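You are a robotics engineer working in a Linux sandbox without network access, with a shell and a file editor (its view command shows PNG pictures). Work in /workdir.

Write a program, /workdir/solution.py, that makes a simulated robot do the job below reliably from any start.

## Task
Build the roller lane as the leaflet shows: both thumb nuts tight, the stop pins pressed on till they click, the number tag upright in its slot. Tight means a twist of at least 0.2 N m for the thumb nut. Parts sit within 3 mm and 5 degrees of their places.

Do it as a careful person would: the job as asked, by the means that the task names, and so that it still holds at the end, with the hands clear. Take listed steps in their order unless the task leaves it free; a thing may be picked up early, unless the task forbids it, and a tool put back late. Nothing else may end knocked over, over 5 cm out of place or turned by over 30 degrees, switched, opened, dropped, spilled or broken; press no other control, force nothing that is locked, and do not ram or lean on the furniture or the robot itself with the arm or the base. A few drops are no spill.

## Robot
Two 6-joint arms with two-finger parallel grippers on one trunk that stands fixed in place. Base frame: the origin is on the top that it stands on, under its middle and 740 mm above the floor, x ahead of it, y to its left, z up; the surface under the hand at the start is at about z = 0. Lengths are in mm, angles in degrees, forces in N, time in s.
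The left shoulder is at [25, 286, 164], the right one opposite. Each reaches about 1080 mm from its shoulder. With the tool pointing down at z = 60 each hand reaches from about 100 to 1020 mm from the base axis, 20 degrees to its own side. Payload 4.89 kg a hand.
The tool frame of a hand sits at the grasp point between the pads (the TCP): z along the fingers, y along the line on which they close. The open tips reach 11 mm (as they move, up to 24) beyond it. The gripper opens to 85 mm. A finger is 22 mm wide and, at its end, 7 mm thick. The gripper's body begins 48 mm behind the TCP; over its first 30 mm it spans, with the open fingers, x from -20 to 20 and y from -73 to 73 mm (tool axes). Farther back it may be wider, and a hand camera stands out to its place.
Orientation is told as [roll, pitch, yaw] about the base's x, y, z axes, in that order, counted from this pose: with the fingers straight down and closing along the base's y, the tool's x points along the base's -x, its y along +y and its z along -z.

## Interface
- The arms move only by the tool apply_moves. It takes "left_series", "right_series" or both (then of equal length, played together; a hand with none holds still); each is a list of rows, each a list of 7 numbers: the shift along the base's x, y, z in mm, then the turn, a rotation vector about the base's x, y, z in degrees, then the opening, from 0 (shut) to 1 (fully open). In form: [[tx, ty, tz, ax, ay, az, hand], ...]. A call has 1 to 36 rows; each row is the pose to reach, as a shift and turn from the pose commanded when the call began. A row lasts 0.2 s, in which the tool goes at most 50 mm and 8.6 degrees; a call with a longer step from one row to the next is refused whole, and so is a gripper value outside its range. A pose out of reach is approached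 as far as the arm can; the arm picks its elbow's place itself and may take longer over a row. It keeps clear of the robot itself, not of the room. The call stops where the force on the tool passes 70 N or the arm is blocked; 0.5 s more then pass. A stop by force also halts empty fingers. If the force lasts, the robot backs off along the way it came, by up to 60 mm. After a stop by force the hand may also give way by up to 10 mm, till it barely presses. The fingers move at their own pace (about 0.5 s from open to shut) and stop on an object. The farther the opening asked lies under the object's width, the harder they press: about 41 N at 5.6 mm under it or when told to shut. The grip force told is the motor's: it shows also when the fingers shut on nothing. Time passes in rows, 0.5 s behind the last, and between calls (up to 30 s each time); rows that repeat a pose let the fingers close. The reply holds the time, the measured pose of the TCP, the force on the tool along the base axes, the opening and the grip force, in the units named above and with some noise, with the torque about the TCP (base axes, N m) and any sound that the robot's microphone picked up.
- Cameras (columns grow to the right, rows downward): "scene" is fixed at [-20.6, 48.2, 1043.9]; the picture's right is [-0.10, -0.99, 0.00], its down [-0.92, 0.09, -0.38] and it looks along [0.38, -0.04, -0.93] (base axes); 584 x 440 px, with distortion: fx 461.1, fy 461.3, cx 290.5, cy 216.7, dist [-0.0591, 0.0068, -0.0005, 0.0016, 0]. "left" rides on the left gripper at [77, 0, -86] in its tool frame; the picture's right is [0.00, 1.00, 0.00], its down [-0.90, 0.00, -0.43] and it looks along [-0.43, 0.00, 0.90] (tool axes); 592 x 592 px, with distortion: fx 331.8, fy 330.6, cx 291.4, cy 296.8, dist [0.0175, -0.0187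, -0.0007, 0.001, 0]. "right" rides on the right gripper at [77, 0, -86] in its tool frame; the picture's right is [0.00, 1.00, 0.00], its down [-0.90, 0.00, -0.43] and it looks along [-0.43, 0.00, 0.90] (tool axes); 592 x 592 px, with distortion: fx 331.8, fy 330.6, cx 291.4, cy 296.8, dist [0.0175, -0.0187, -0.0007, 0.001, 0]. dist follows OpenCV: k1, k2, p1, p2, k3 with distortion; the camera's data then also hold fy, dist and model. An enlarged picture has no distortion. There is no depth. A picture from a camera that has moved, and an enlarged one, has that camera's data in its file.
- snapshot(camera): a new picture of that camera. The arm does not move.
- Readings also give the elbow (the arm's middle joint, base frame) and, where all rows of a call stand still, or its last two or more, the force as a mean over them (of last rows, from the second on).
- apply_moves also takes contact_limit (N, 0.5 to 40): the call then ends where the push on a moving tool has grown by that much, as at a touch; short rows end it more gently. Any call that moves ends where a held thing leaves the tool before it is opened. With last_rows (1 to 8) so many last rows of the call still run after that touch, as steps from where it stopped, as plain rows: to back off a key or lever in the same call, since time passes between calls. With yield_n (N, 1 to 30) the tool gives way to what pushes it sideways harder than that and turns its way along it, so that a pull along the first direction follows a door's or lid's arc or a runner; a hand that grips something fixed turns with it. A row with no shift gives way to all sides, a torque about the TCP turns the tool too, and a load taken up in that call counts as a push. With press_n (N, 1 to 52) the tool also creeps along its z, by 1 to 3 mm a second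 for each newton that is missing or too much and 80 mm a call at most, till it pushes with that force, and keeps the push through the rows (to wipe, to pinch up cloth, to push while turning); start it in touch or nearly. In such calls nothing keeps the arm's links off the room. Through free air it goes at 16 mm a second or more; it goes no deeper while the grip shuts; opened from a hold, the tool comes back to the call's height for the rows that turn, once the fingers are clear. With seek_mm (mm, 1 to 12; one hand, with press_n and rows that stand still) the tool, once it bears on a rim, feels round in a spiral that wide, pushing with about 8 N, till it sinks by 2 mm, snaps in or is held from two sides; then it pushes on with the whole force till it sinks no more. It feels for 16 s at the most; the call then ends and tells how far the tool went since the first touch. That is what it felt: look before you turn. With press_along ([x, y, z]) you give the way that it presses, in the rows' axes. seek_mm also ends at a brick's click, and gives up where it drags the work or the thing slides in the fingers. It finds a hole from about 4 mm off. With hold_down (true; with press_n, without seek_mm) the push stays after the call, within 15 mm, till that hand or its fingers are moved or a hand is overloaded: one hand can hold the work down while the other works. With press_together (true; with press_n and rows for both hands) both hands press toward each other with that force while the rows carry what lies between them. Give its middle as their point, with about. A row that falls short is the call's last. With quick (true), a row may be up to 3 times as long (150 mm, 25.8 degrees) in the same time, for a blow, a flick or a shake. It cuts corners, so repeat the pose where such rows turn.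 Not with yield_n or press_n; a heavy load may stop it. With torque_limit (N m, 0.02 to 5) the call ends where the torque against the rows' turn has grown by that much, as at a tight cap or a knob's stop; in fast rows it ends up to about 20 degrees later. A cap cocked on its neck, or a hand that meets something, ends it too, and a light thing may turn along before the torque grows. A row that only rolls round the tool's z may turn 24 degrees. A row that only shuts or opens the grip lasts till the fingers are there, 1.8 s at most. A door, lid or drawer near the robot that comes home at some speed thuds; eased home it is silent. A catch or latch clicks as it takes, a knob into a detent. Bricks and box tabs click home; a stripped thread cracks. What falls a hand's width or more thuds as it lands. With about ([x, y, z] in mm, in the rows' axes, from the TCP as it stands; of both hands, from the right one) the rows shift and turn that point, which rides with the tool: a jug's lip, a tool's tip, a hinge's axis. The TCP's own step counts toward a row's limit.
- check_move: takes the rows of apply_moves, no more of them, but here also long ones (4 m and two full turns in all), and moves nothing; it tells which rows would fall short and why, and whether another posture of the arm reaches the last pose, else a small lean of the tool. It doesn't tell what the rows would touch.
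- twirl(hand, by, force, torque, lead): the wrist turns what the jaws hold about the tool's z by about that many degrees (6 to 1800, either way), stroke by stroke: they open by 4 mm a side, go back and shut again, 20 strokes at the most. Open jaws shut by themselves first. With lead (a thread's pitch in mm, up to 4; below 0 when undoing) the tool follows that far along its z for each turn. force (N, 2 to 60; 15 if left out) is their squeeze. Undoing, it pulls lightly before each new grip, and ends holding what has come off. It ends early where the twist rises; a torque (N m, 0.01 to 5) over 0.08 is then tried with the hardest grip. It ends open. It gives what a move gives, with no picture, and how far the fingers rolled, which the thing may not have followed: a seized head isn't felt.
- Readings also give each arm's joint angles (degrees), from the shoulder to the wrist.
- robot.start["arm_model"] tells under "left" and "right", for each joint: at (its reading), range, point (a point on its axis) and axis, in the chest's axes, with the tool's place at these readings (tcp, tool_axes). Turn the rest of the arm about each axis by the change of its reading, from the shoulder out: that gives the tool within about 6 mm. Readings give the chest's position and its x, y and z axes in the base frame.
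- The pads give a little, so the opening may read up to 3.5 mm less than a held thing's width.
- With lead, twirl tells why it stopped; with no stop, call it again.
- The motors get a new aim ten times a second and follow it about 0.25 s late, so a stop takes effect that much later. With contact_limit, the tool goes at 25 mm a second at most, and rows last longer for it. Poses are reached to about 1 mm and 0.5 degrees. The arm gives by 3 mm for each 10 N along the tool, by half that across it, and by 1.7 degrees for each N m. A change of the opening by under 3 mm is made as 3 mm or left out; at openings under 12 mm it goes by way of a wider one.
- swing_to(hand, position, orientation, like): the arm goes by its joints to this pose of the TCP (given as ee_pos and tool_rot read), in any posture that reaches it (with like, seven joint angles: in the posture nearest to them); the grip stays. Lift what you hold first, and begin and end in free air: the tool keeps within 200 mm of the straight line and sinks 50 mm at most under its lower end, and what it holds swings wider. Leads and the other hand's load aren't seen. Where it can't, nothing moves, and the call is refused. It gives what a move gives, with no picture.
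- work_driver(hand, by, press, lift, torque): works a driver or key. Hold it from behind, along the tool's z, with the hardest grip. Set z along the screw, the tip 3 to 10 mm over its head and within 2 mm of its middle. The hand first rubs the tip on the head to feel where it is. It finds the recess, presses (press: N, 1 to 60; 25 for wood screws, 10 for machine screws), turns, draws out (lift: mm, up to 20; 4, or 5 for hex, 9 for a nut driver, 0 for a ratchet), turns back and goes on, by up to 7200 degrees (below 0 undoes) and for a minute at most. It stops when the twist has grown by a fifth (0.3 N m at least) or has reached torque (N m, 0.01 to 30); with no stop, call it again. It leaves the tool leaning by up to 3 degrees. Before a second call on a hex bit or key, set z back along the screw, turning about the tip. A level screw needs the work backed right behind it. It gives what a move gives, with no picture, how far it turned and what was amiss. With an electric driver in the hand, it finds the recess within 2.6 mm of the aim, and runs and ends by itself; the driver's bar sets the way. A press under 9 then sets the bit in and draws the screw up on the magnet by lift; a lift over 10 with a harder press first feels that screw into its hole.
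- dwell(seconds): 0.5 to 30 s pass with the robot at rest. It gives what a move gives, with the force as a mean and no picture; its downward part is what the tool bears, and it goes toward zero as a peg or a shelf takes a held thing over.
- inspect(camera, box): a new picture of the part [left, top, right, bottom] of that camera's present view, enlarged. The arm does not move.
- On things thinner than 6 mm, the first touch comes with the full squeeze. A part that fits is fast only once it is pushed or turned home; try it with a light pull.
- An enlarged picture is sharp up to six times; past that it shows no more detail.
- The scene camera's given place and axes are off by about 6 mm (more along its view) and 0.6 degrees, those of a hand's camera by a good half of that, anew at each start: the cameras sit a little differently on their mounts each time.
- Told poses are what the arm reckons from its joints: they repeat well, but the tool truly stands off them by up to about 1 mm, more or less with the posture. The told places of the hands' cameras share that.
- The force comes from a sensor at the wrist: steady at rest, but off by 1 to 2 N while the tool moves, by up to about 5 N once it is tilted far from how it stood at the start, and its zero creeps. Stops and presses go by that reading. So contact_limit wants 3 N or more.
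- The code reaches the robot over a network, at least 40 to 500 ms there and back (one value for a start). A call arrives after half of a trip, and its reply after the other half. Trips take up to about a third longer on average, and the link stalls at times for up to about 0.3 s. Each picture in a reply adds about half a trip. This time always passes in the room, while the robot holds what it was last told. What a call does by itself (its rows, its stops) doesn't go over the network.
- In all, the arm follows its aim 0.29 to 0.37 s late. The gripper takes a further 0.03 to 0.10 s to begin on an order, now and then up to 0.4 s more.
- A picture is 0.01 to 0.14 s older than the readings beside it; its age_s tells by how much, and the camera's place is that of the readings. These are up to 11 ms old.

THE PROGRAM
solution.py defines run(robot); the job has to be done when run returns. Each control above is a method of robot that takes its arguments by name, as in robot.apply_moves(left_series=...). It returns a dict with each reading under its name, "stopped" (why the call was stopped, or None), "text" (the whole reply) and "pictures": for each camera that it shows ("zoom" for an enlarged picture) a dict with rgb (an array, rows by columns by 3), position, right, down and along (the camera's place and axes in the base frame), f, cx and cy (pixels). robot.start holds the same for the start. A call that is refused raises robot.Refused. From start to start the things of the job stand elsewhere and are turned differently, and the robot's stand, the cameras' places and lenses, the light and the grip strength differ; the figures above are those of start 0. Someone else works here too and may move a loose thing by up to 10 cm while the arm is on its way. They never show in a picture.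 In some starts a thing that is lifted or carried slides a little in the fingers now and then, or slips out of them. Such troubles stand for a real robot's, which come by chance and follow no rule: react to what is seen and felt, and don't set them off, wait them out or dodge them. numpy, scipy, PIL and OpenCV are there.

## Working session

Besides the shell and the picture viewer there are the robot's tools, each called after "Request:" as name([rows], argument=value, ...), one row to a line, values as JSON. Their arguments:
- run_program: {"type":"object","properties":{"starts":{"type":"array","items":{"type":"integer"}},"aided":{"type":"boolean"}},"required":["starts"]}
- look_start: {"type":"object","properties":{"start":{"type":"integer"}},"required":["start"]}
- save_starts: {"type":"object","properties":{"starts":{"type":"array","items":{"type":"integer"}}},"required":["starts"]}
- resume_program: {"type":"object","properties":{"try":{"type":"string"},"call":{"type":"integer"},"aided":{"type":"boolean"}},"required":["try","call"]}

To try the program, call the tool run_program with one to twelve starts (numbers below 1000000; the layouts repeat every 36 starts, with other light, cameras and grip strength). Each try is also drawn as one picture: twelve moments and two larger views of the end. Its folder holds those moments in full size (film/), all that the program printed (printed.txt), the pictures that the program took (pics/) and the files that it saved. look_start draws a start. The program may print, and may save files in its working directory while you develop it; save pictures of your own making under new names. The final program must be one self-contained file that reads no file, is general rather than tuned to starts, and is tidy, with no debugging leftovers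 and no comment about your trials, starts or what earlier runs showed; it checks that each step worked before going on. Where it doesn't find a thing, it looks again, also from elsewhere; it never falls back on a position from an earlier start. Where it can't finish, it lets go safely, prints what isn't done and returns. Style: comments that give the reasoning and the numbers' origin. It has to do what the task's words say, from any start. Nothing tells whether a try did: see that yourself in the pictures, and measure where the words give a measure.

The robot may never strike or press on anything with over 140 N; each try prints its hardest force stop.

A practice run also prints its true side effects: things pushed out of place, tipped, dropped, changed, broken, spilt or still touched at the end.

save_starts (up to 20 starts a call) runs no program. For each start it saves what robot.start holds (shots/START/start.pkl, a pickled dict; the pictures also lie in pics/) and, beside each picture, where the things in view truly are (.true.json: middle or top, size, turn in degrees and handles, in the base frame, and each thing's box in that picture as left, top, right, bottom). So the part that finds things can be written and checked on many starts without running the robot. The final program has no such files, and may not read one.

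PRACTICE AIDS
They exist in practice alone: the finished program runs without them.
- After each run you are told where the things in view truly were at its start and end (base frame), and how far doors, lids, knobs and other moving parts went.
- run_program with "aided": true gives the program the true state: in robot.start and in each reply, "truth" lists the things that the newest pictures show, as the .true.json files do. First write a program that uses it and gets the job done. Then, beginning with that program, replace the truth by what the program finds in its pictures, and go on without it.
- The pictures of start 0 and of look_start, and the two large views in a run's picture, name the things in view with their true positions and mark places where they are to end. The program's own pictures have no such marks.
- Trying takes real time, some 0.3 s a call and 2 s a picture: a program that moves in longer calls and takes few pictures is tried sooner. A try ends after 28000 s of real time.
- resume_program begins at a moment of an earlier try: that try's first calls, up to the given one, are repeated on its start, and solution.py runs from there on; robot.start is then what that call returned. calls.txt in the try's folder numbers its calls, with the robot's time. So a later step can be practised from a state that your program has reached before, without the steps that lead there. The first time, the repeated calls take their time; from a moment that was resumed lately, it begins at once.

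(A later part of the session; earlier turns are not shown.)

View /workdir/tmp/m0.png

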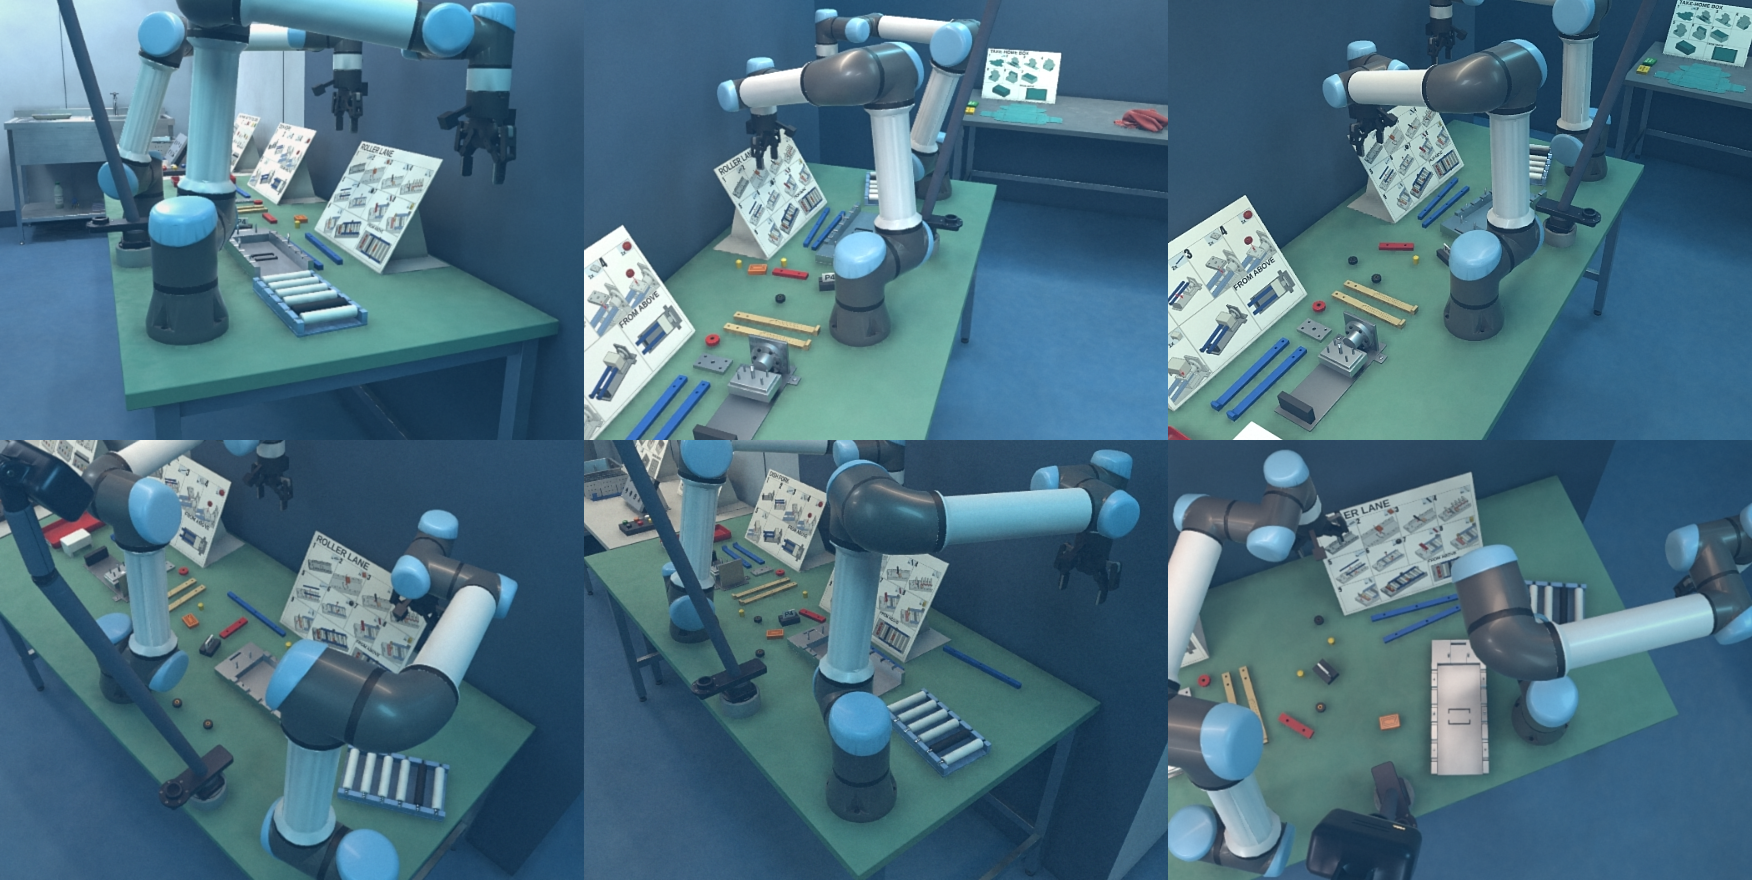

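```bash
mkdir -p /workdir/dev && cd /workdir/dev && cat > base0.py <<'EOF'
import numpy as np, cv2, time, pickle
from scipy.spatial.transform import Rotation as Rot
R0=np.diag([-1.,1,-1])
def toolR(rpy): return Rot.from_euler('xyz',rpy,degrees=True).as_matrix()@R0
def TR(yaw,pitch=0,roll=0): return toolR([roll,pitch,yaw])
CAM=np.array([77.,0,-86])
class X:
    def __init__(s,robot):
        s.r=robot; st=robot.start
        s.cur={h:(np.array(st[h+'_ee_pos']),toolR(st[h+'_tool_rot'])) for h in('left','right')}
        s.op={'left':min(1,st['left_opening']/85),'right':min(1,st['right_opening']/85)}; s.log=[]; s.last=st
    def go(s,h,p,Q=None,op=None,step=40,hold=0,**kw):
        p0,Q0=s.cur[h]; p=np.array(p,float)
        if Q is None: Q=Q0
        if op is not None: s.op[h]=op
        rv=Rot.from_matrix(Q@Q0.T).as_rotvec(degrees=True)
        n=int(max(np.ceil(np.linalg.norm(p-p0)/step),np.ceil(np.linalg.norm(rv)/8),1))
        rows=[[*((p-p0)*k/n),*(rv*k/n),s.op[h]] for k in range(1,n+1)]
        rows+= [rows[-1]]*hold
        r=s.r.apply_moves(**{h+'_series':rows},**kw)
        s.cur[h]=(p,Q); s.last=r
        if r['stopped']:
            print('STOP',r['stopped']); s.sync(h)
        e=np.linalg.norm(np.array(r[h+'_ee_pos'])-p)
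        if e>4: print('short',h,p,r[h+'_ee_pos'])
        return r
    def sync(s,h):
        r=s.last; s.cur[h]=(np.array(r[h+'_ee_pos']),toolR(r[h+'_tool_rot']))
    def cam(s,h,target,dist,yaw,pitch=25.5,roll=0):
        Q=TR(yaw,pitch,roll); al=Q@np.array([-.43,0,.903])
        return s.go(h,np.array(target)-al*dist-Q@CAM,Q,hold=3)
    def pic(s,h,zoom=1,tag='',c=(296,296)):
        if zoom==1: r=s.r.snapshot(camera=h); p=r['pictures'][h]
        else:
            w=296/zoom; r=s.r.inspect(camera=h,box=[int(c[0]-w),int(c[1]-w),int(c[0]+w),int(c[1]+w)]); p=r['pictures']['zoom']
        p=dict(p); p['tag']=tag; p['hand']=h; p['state']={k:v for k,v in s.last.items() if k not in('pictures','text')}; p['cmd']=s.cur.get(h)
        s.log.append(p); return p
    def save(s): pickle.dump(s.log,open('log.pkl','wb'))
    def show(s,h,r=None,tag=''):
        r=r or s.last
        extra=[l for l in r['text'].split('\n') if not l.startswith(('left_','right_','chest','clock','left j','right j'))]
        print(tag,'t',r['clock'],r[h+'_ee_pos'],r[h+'_tool_rot'],'F',r[h+'_wrist_force'],'T',r[h+'_ft_torque'],'op',r[h+'_opening'],r[h+'_gripper_force'],r['stopped'],extra)
EOF
cat > e1.py <<'EOF'
def run(robot):
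    x=X(robot); h='left'
    x.go('right',[500,-600,320])
    x.go(h,[400,100,330])
    for yaw,pitch,roll,d in ((0,25.5,0,330),(60,25.5,0,330),(-90,25.5,0,330),(-90,0,0,330),(-45,0,0,300),(0,0,0,300),(90,0,0,300),(45,0,0,300)):
        x.cam(h,[250,-63,30],d,yaw,pitch,roll)
        x.pic(h,1,'frame'); x.pic(h,1.5,'frame')
    x.cam(h,[250,-63,30],300,0)
    for y in (70,-20,-110,-190):
        x.cam(h,[250,y,30],220,0); x.pic(h,2,'fz',(296,250))
    for t,n in (((341,269,9),'nut'),((407,333,9),'nut'),((334,167,11),'pin'),((267,175,24),'tag'),((454,244,6),'bar'),((376,35,7),'rail')):
        x.cam(h,t,260,0); 
        x.cam(h,t,210,0); x.pic(h,{'bar':3,'rail':1.3,'tag':4}.get(n,6),n)
        x.cam(h,t,230,-30,-10); x.pic(h,{'bar':3,'rail':1.3,'tag':4}.get(n,6),n)
    x.go(h,[400,300,300],TR(0))
    h='right'
    x.go(h,[450,-400,300])
    x.cam(h,[300,-400,24],300,0); x.pic(h,1.4,'tray')
    x.cam(h,[300,-400,24],300,-60,0); x.pic(h,1.4,'tray'); x.pic(h,4,'tray')
    x.save()
EOF
cat base0.py e1.py > ../solution.py
```

```text
(no output)
```

Request:
run_program(starts=[0])

```text
start 0: the program ran to its end; ended at 97 s after 72 calls; force stops 0; side effects: none; picture: runs/005_start0/film.png
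truly, at the start (base frame, mm): lane frame middle [250.0, -63.0, 33.0], turned -88.0 degrees; tag reader middle [83.0, 128.0, 8.0], turned -38.0 degrees; lane roller middle [245.0, -309.0, 24.0], turned -63.0 degrees; brake roller middle [320.0, -459.0, 24.0], turned -63.0 degrees; lane roller middle [264.0, -346.0, 24.0], turned -63.0 degrees; lane roller middle [283.0, -384.0, 24.0], turned -63.0 degrees; lane roller middle [301.0, -421.0, 24.0], turned -63.0 degrees; lane roller middle [339.0, -496.0, 24.0], turned -63.0 degrees; guide rail middle [376.0, 35.0, 7.0], turned -90.0 degrees; guide rail middle [411.0, -3.0, 7.0], turned -90.0 degrees; stop bar middle [454.0, 244.0, 6.0], turned -116.0 degrees; number tag middle [267.0, 175.0, 24.0], turned -2.0 degrees; thumb nut middle [407.0, 333.0, 9.0], turned -124.0 degrees; stop pin middle [232.0, 303.0, 11.0], turned 123.0 degrees; thumb nut middle [341.0, 269.0, 9.0], turned 39.0 degrees; stop pin middle [334.0, 167.0, 11.0], turned 50.0 degrees
truly, at the end (base frame, mm): lane frame middle [250.0, -63.0, 33.0], turned -88.0 degrees; tag reader middle [83.0, 128.0, 8.0], turned -38.0 degrees; lane roller middle [245.0, -309.0, 24.0], turned -63.0 degrees; brake roller middle [320.0, -459.0, 24.0], turned -63.0 degrees; lane roller middle [264.0, -346.0, 24.0], turned -63.0 degrees; lane roller middle [283.0, -384.0, 24.0], turned -63.0 degrees; lane roller middle [301.0, -421.0, 24.0], turned -63.0 degrees; lane roller middle [339.0, -496.0, 24.0], turned -63.0 degrees; guide rail middle [376.0, 35.0, 7.0], turned -90.0 degrees; guide rail middle [411.0, -3.0, 7.0], turned -90.0 degrees; stop bar middle [454.0, 244.0, 6.0], turned -116.0 degrees; number tag middle [267.0, 175.0, 24.0], turned -2.0 degrees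; thumb nut middle [407.0, 333.0, 9.0], turned -124.0 degrees; stop pin middle [232.0, 303.0, 11.0], turned 123.0 degrees; thumb nut middle [341.0, 269.0, 9.0], turned 39.0 degrees; stop pin middle [334.0, 167.0, 11.0], turned 50.0 degrees
```

```bash
cd /workdir; ls runs runs/005*
```

```text
runs:
003_start0
004_start0
005_start0

runs/005_start0:
calls.txt
film
film.png
log.pkl
pics
printed.txt
solution.py
```

```bash
cd /workdir; cat runs/005_start0/printed.txt; cat > dev/mont.py <<'EOF'
import cv2,numpy as np,pickle,sys
def mont(ims,cols,out,scale=1.0,labels=None):
    H=max(i.shape[0] for i in ims);W=max(i.shape[1] for i in ims)
    t=[]
    for k,i in enumerate(ims):
        b=np.zeros((H,W,3),np.uint8); b[:i.shape[0],:i.shape[1]]=i if i.ndim==3 else i[...,None]
        if scale!=1: b=cv2.resize(b,None,fx=scale,fy=scale,interpolation=cv2.INTER_AREA)
        if labels is not None: cv2.putText(b,str(labels[k]),(4,18),0,0.6,(255,255,0),1,cv2.LINE_AA)
        t.append(b)
    while len(t)%cols: t.append(t[0]*0)
    cv2.imwrite(out,np.vstack([np.hstack(t[r:r+cols]) for r in range(0,len(t),cols)])[...,::-1])
if __name__=='__main__':
    L=pickle.load(open(sys.argv[1],'rb')); idx=eval(sys.argv[2]); cols=int(sys.argv[3])
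    mont([L[i]['rgb'] for i in idx],cols,'/workdir/tmp/m0.png',float(sys.argv[4]) if len(sys.argv)>4 else 1,[f"{i} {L[i].get('tag','')}" for i in idx])
EOF
python3 dev/mont.py runs/005_start0/log.pkl "[1,7,9,11,13,16,17,18,19]" 3; cp tmp/m0.png tmp/m1.png;  python3 dev/mont.py runs/005_start0/log.pkl "[20,21,23,24,25,26,27,29,32,33,34,31]" 4 0.8
```

```text
(no output)
```

View /workdir/tmp/m1.png

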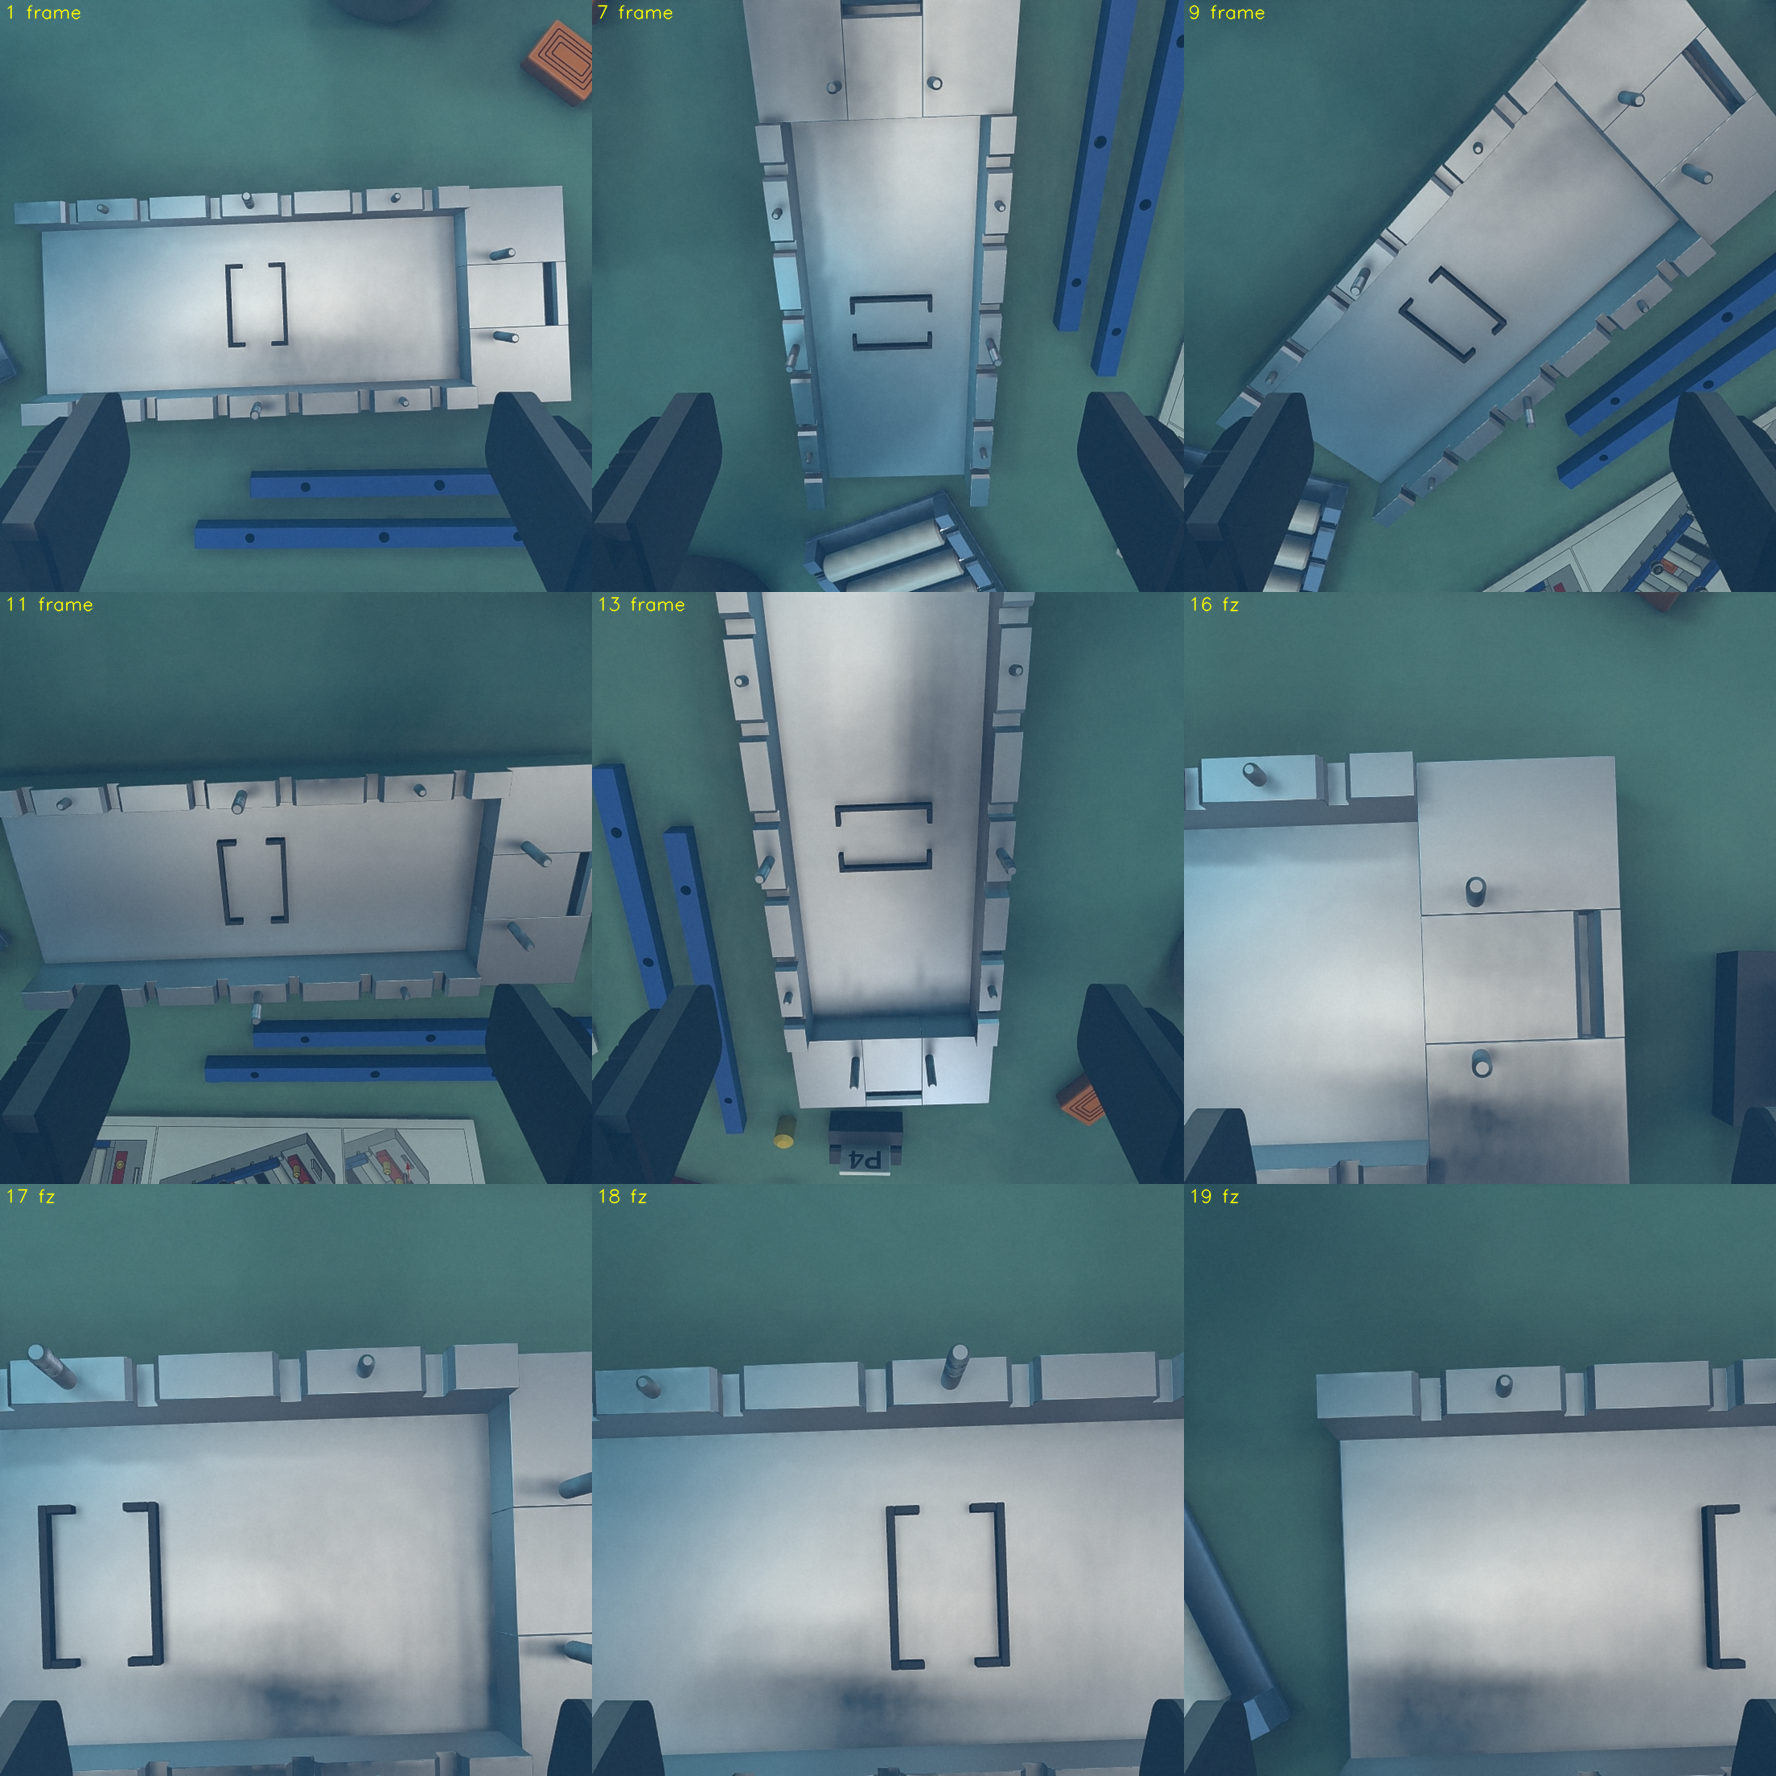

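View /workdir/tmp/m0.png

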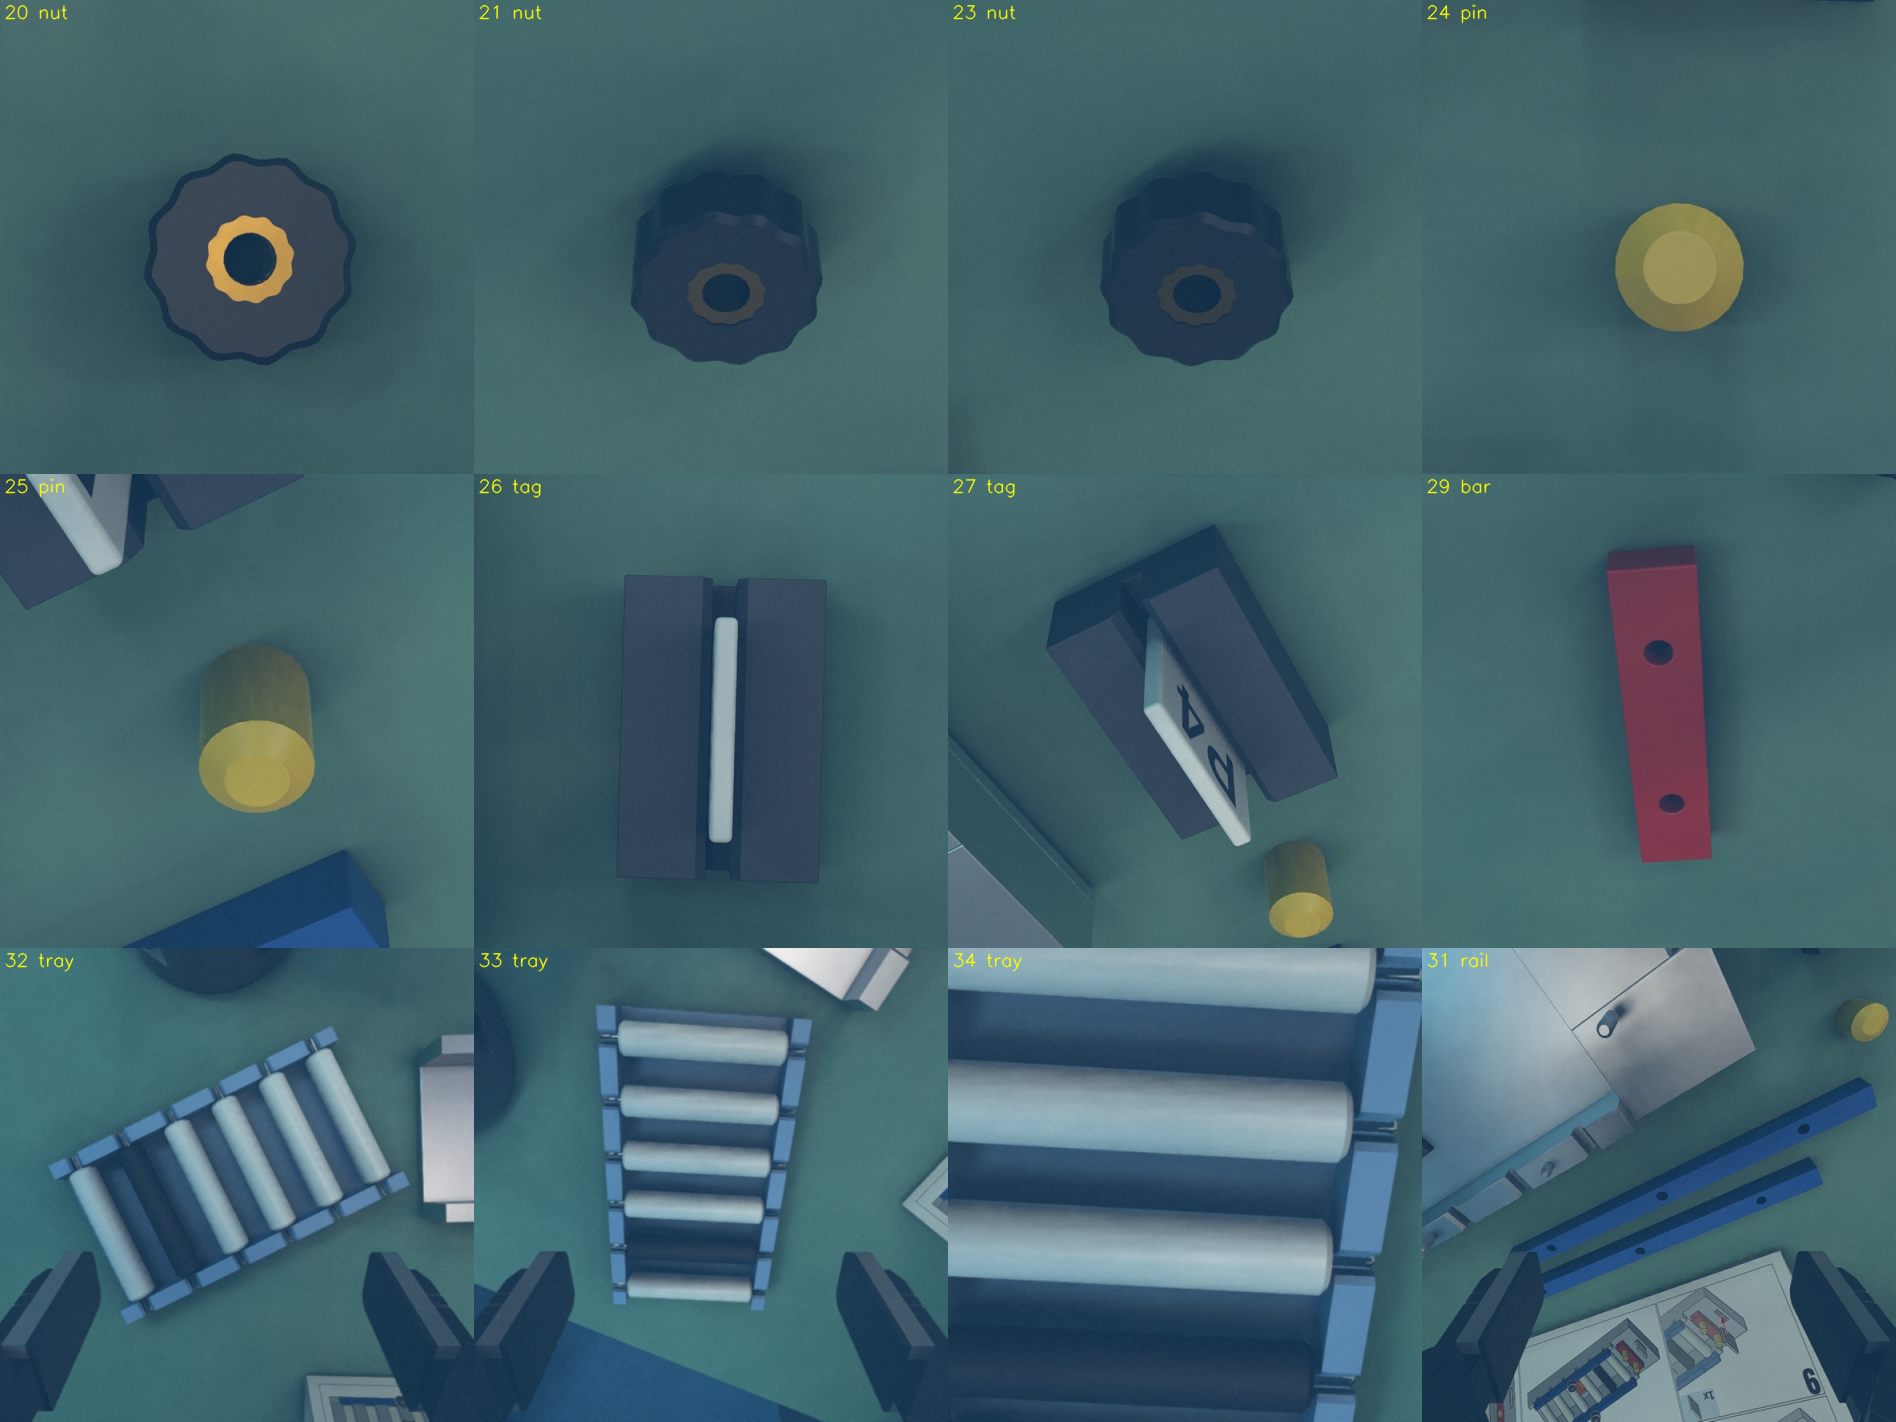

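```bash
cd /workdir/dev; cat > geo.py <<'EOF'
import numpy as np, cv2, pickle
from scipy.spatial.transform import Rotation as Rot
class V:
    def __init__(s,p,d=np.zeros(6)):
        s.p=p; s.rgb=p['rgb']; R=np.array([p['right'],p['down'],p['along']],float).T
        u,_,vt=np.linalg.svd(R); R=u@vt
        s.R=R@Rot.from_rotvec(d[3:6],degrees=True).as_matrix(); s.c=np.array(p['position'],float)+R@d[:3]
        s.f=np.array([p['f'],p.get('fy',p['f'])]); s.pp=np.array([p['cx'],p['cy']]); s.k=np.array(p.get('dist',np.zeros(5)),float)
    def proj(s,P):
        q=(np.asarray(P,float)-s.c)@s.R; x=q[...,0]/q[...,2]; y=q[...,1]/q[...,2]
        k1,k2,p1,p2,k3=s.k; r=x*x+y*y; g=1+r*(k1+r*(k2+r*k3))
        return np.stack([x*g+2*p1*x*y+p2*(r+2*x*x),y*g+p1*(r+2*y*y)+2*p2*x*y],-1)*s.f+s.pp
    def ray(s,uv):
        uv=np.asarray(uv,float).reshape(-1,1,2)
        n=cv2.undistortPoints(uv,np.array([[s.f[0],0,s.pp[0]],[0,s.f[1],s.pp[1]],[0,0,1]]),s.k).reshape(-1,2)
        return np.c_[n,np.ones(len(n))]@s.R.T
    def onz(s,uv,z):
        d=s.ray(uv); return s.c+d*((z-s.c[2])/d[:,2])[:,None]
def tri(views,uvs):
    A=np.zeros((3,3));b=np.zeros(3)
    for v,uv in zip(views,uvs):
        d=v.ray(uv)[0]; d/=np.linalg.norm(d); M=np.eye(3)-np.outer(d,d); A+=M; b+=M@v.c
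    return np.linalg.solve(A,b)
def ortho(v,o,yaw,z,xr,yr,res):
    c,s=np.cos(np.radians(yaw)),np.sin(np.radians(yaw))
    X,Y=np.meshgrid(np.arange(xr[0],xr[1],res),np.arange(yr[1],yr[0],-res))
    P=np.stack([o[0]+c*X-s*Y,o[1]+s*X+c*Y,X*0+z],-1)
    uv=v.proj(P).astype(np.float32)
    return cv2.remap(v.rgb,uv[...,0],uv[...,1],cv2.INTER_CUBIC)
def grid(im,xr,yr,res,step=10):
    im=im.copy()
    for x in range(int(np.ceil(xr[0]/step))*step,int(xr[1]),step):
        u=int(round((x-xr[0])/res)); im[::6,u:u+1]=(255,255,0); cv2.putText(im,str(x),(u-10,12),0,.4,(255,255,0),1)
    for y in range(int(np.ceil(yr[0]/step))*step,int(yr[1]),step):
        u=int(round((yr[1]-y)/res)); im[u:u+1,::6]=(255,255,0); cv2.putText(im,str(y),(0,u+4),0,.4,(255,255,0),1)
    return im
EOF
python3 -c "
from geo import *
L=pickle.load(open('../runs/005_start0/log.pkl','rb'))
# stud tops, from hand-picked pixels
v=lambda i:V(L[i])
print('stud near',tri([v(17),v(18),v(1)],[(36,168),(368,168),(246,196)]))
print('peg',tri([v(16),v(17)],[(68,177),(368,177)]))
print('peg2',tri([v(19),v(18)],[(320,197),(50,198)]))
print('post',tri([v(16),v(1),v(7)],[(292,294),(509,252),(240,87)]))
print('wallcorner',tri([v(16),v(17)],[(228,160),(517,160)]))
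print('deck corner',tri([v(16),v(1)],[(431,165),(562,186)]))
print('floor corner',tri([v(19),v(1)],[(157,256),(42,232)]))
print('pocket',tri([v(17),v(18),v(19)],[(38,322),(294,323),(518,323)]))
"

```

```text
stud near [191.20305872 -87.40461048  70.4070331 ]
peg [187.61186443   4.94591642  52.12044243]
peg2 [ 193.97289886 -179.56590671   53.19389854]
post [224.75916285  69.64740534  63.667246  ]
wallcorner [179.92681263  52.09857532  44.64260249]
deck corner [178.23631823 117.14563255  35.09250466]
floor corner [ 203.56170038 -235.90156536   11.32744366]
pocket [ 227.3831198  -107.22201685   15.10115418]
```

```bash
cd /workdir/dev; python3 -c "
from geo import *
L=pickle.load(open('../runs/005_start0/log.pkl','rb'))
d=np.array([0,0,4.,0,0,0])
o=(250,-63);yaw=-88
a=grid(ortho(V(L[16],d),o,yaw,31,(-190,-90),(-80,40),1/7),(-190,-90),(-80,40),1/7)
b=grid(ortho(V(L[17],d),o,yaw,40,(-130,40),(-80,-45),1/7),(-130,40),(-80,-45),1/7)
c=grid(ortho(V(L[19],d),o,yaw,40,(20,190),(-80,-45),1/7),(20,190),(-80,-45),1/7)
e=grid(ortho(V(L[18],d),o,yaw,11,(-10,60),(-30,20),1/7),(-10,60),(-30,20),1/7)
im=np.zeros((850,1900,3),np.uint8)
im[:a.shape[0],:a.shape[1]]=a
im[:b.shape[0],705:705+b.shape[1]]=b
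im[250:250+c.shape[0],705:705+c.shape[1]]=c
im[500:500+e.shape[0],705:705+e.shape[1]]=e
cv2.imwrite('../tmp/m0.png',im[...,::-1])
"

```

```text
(no output)
```

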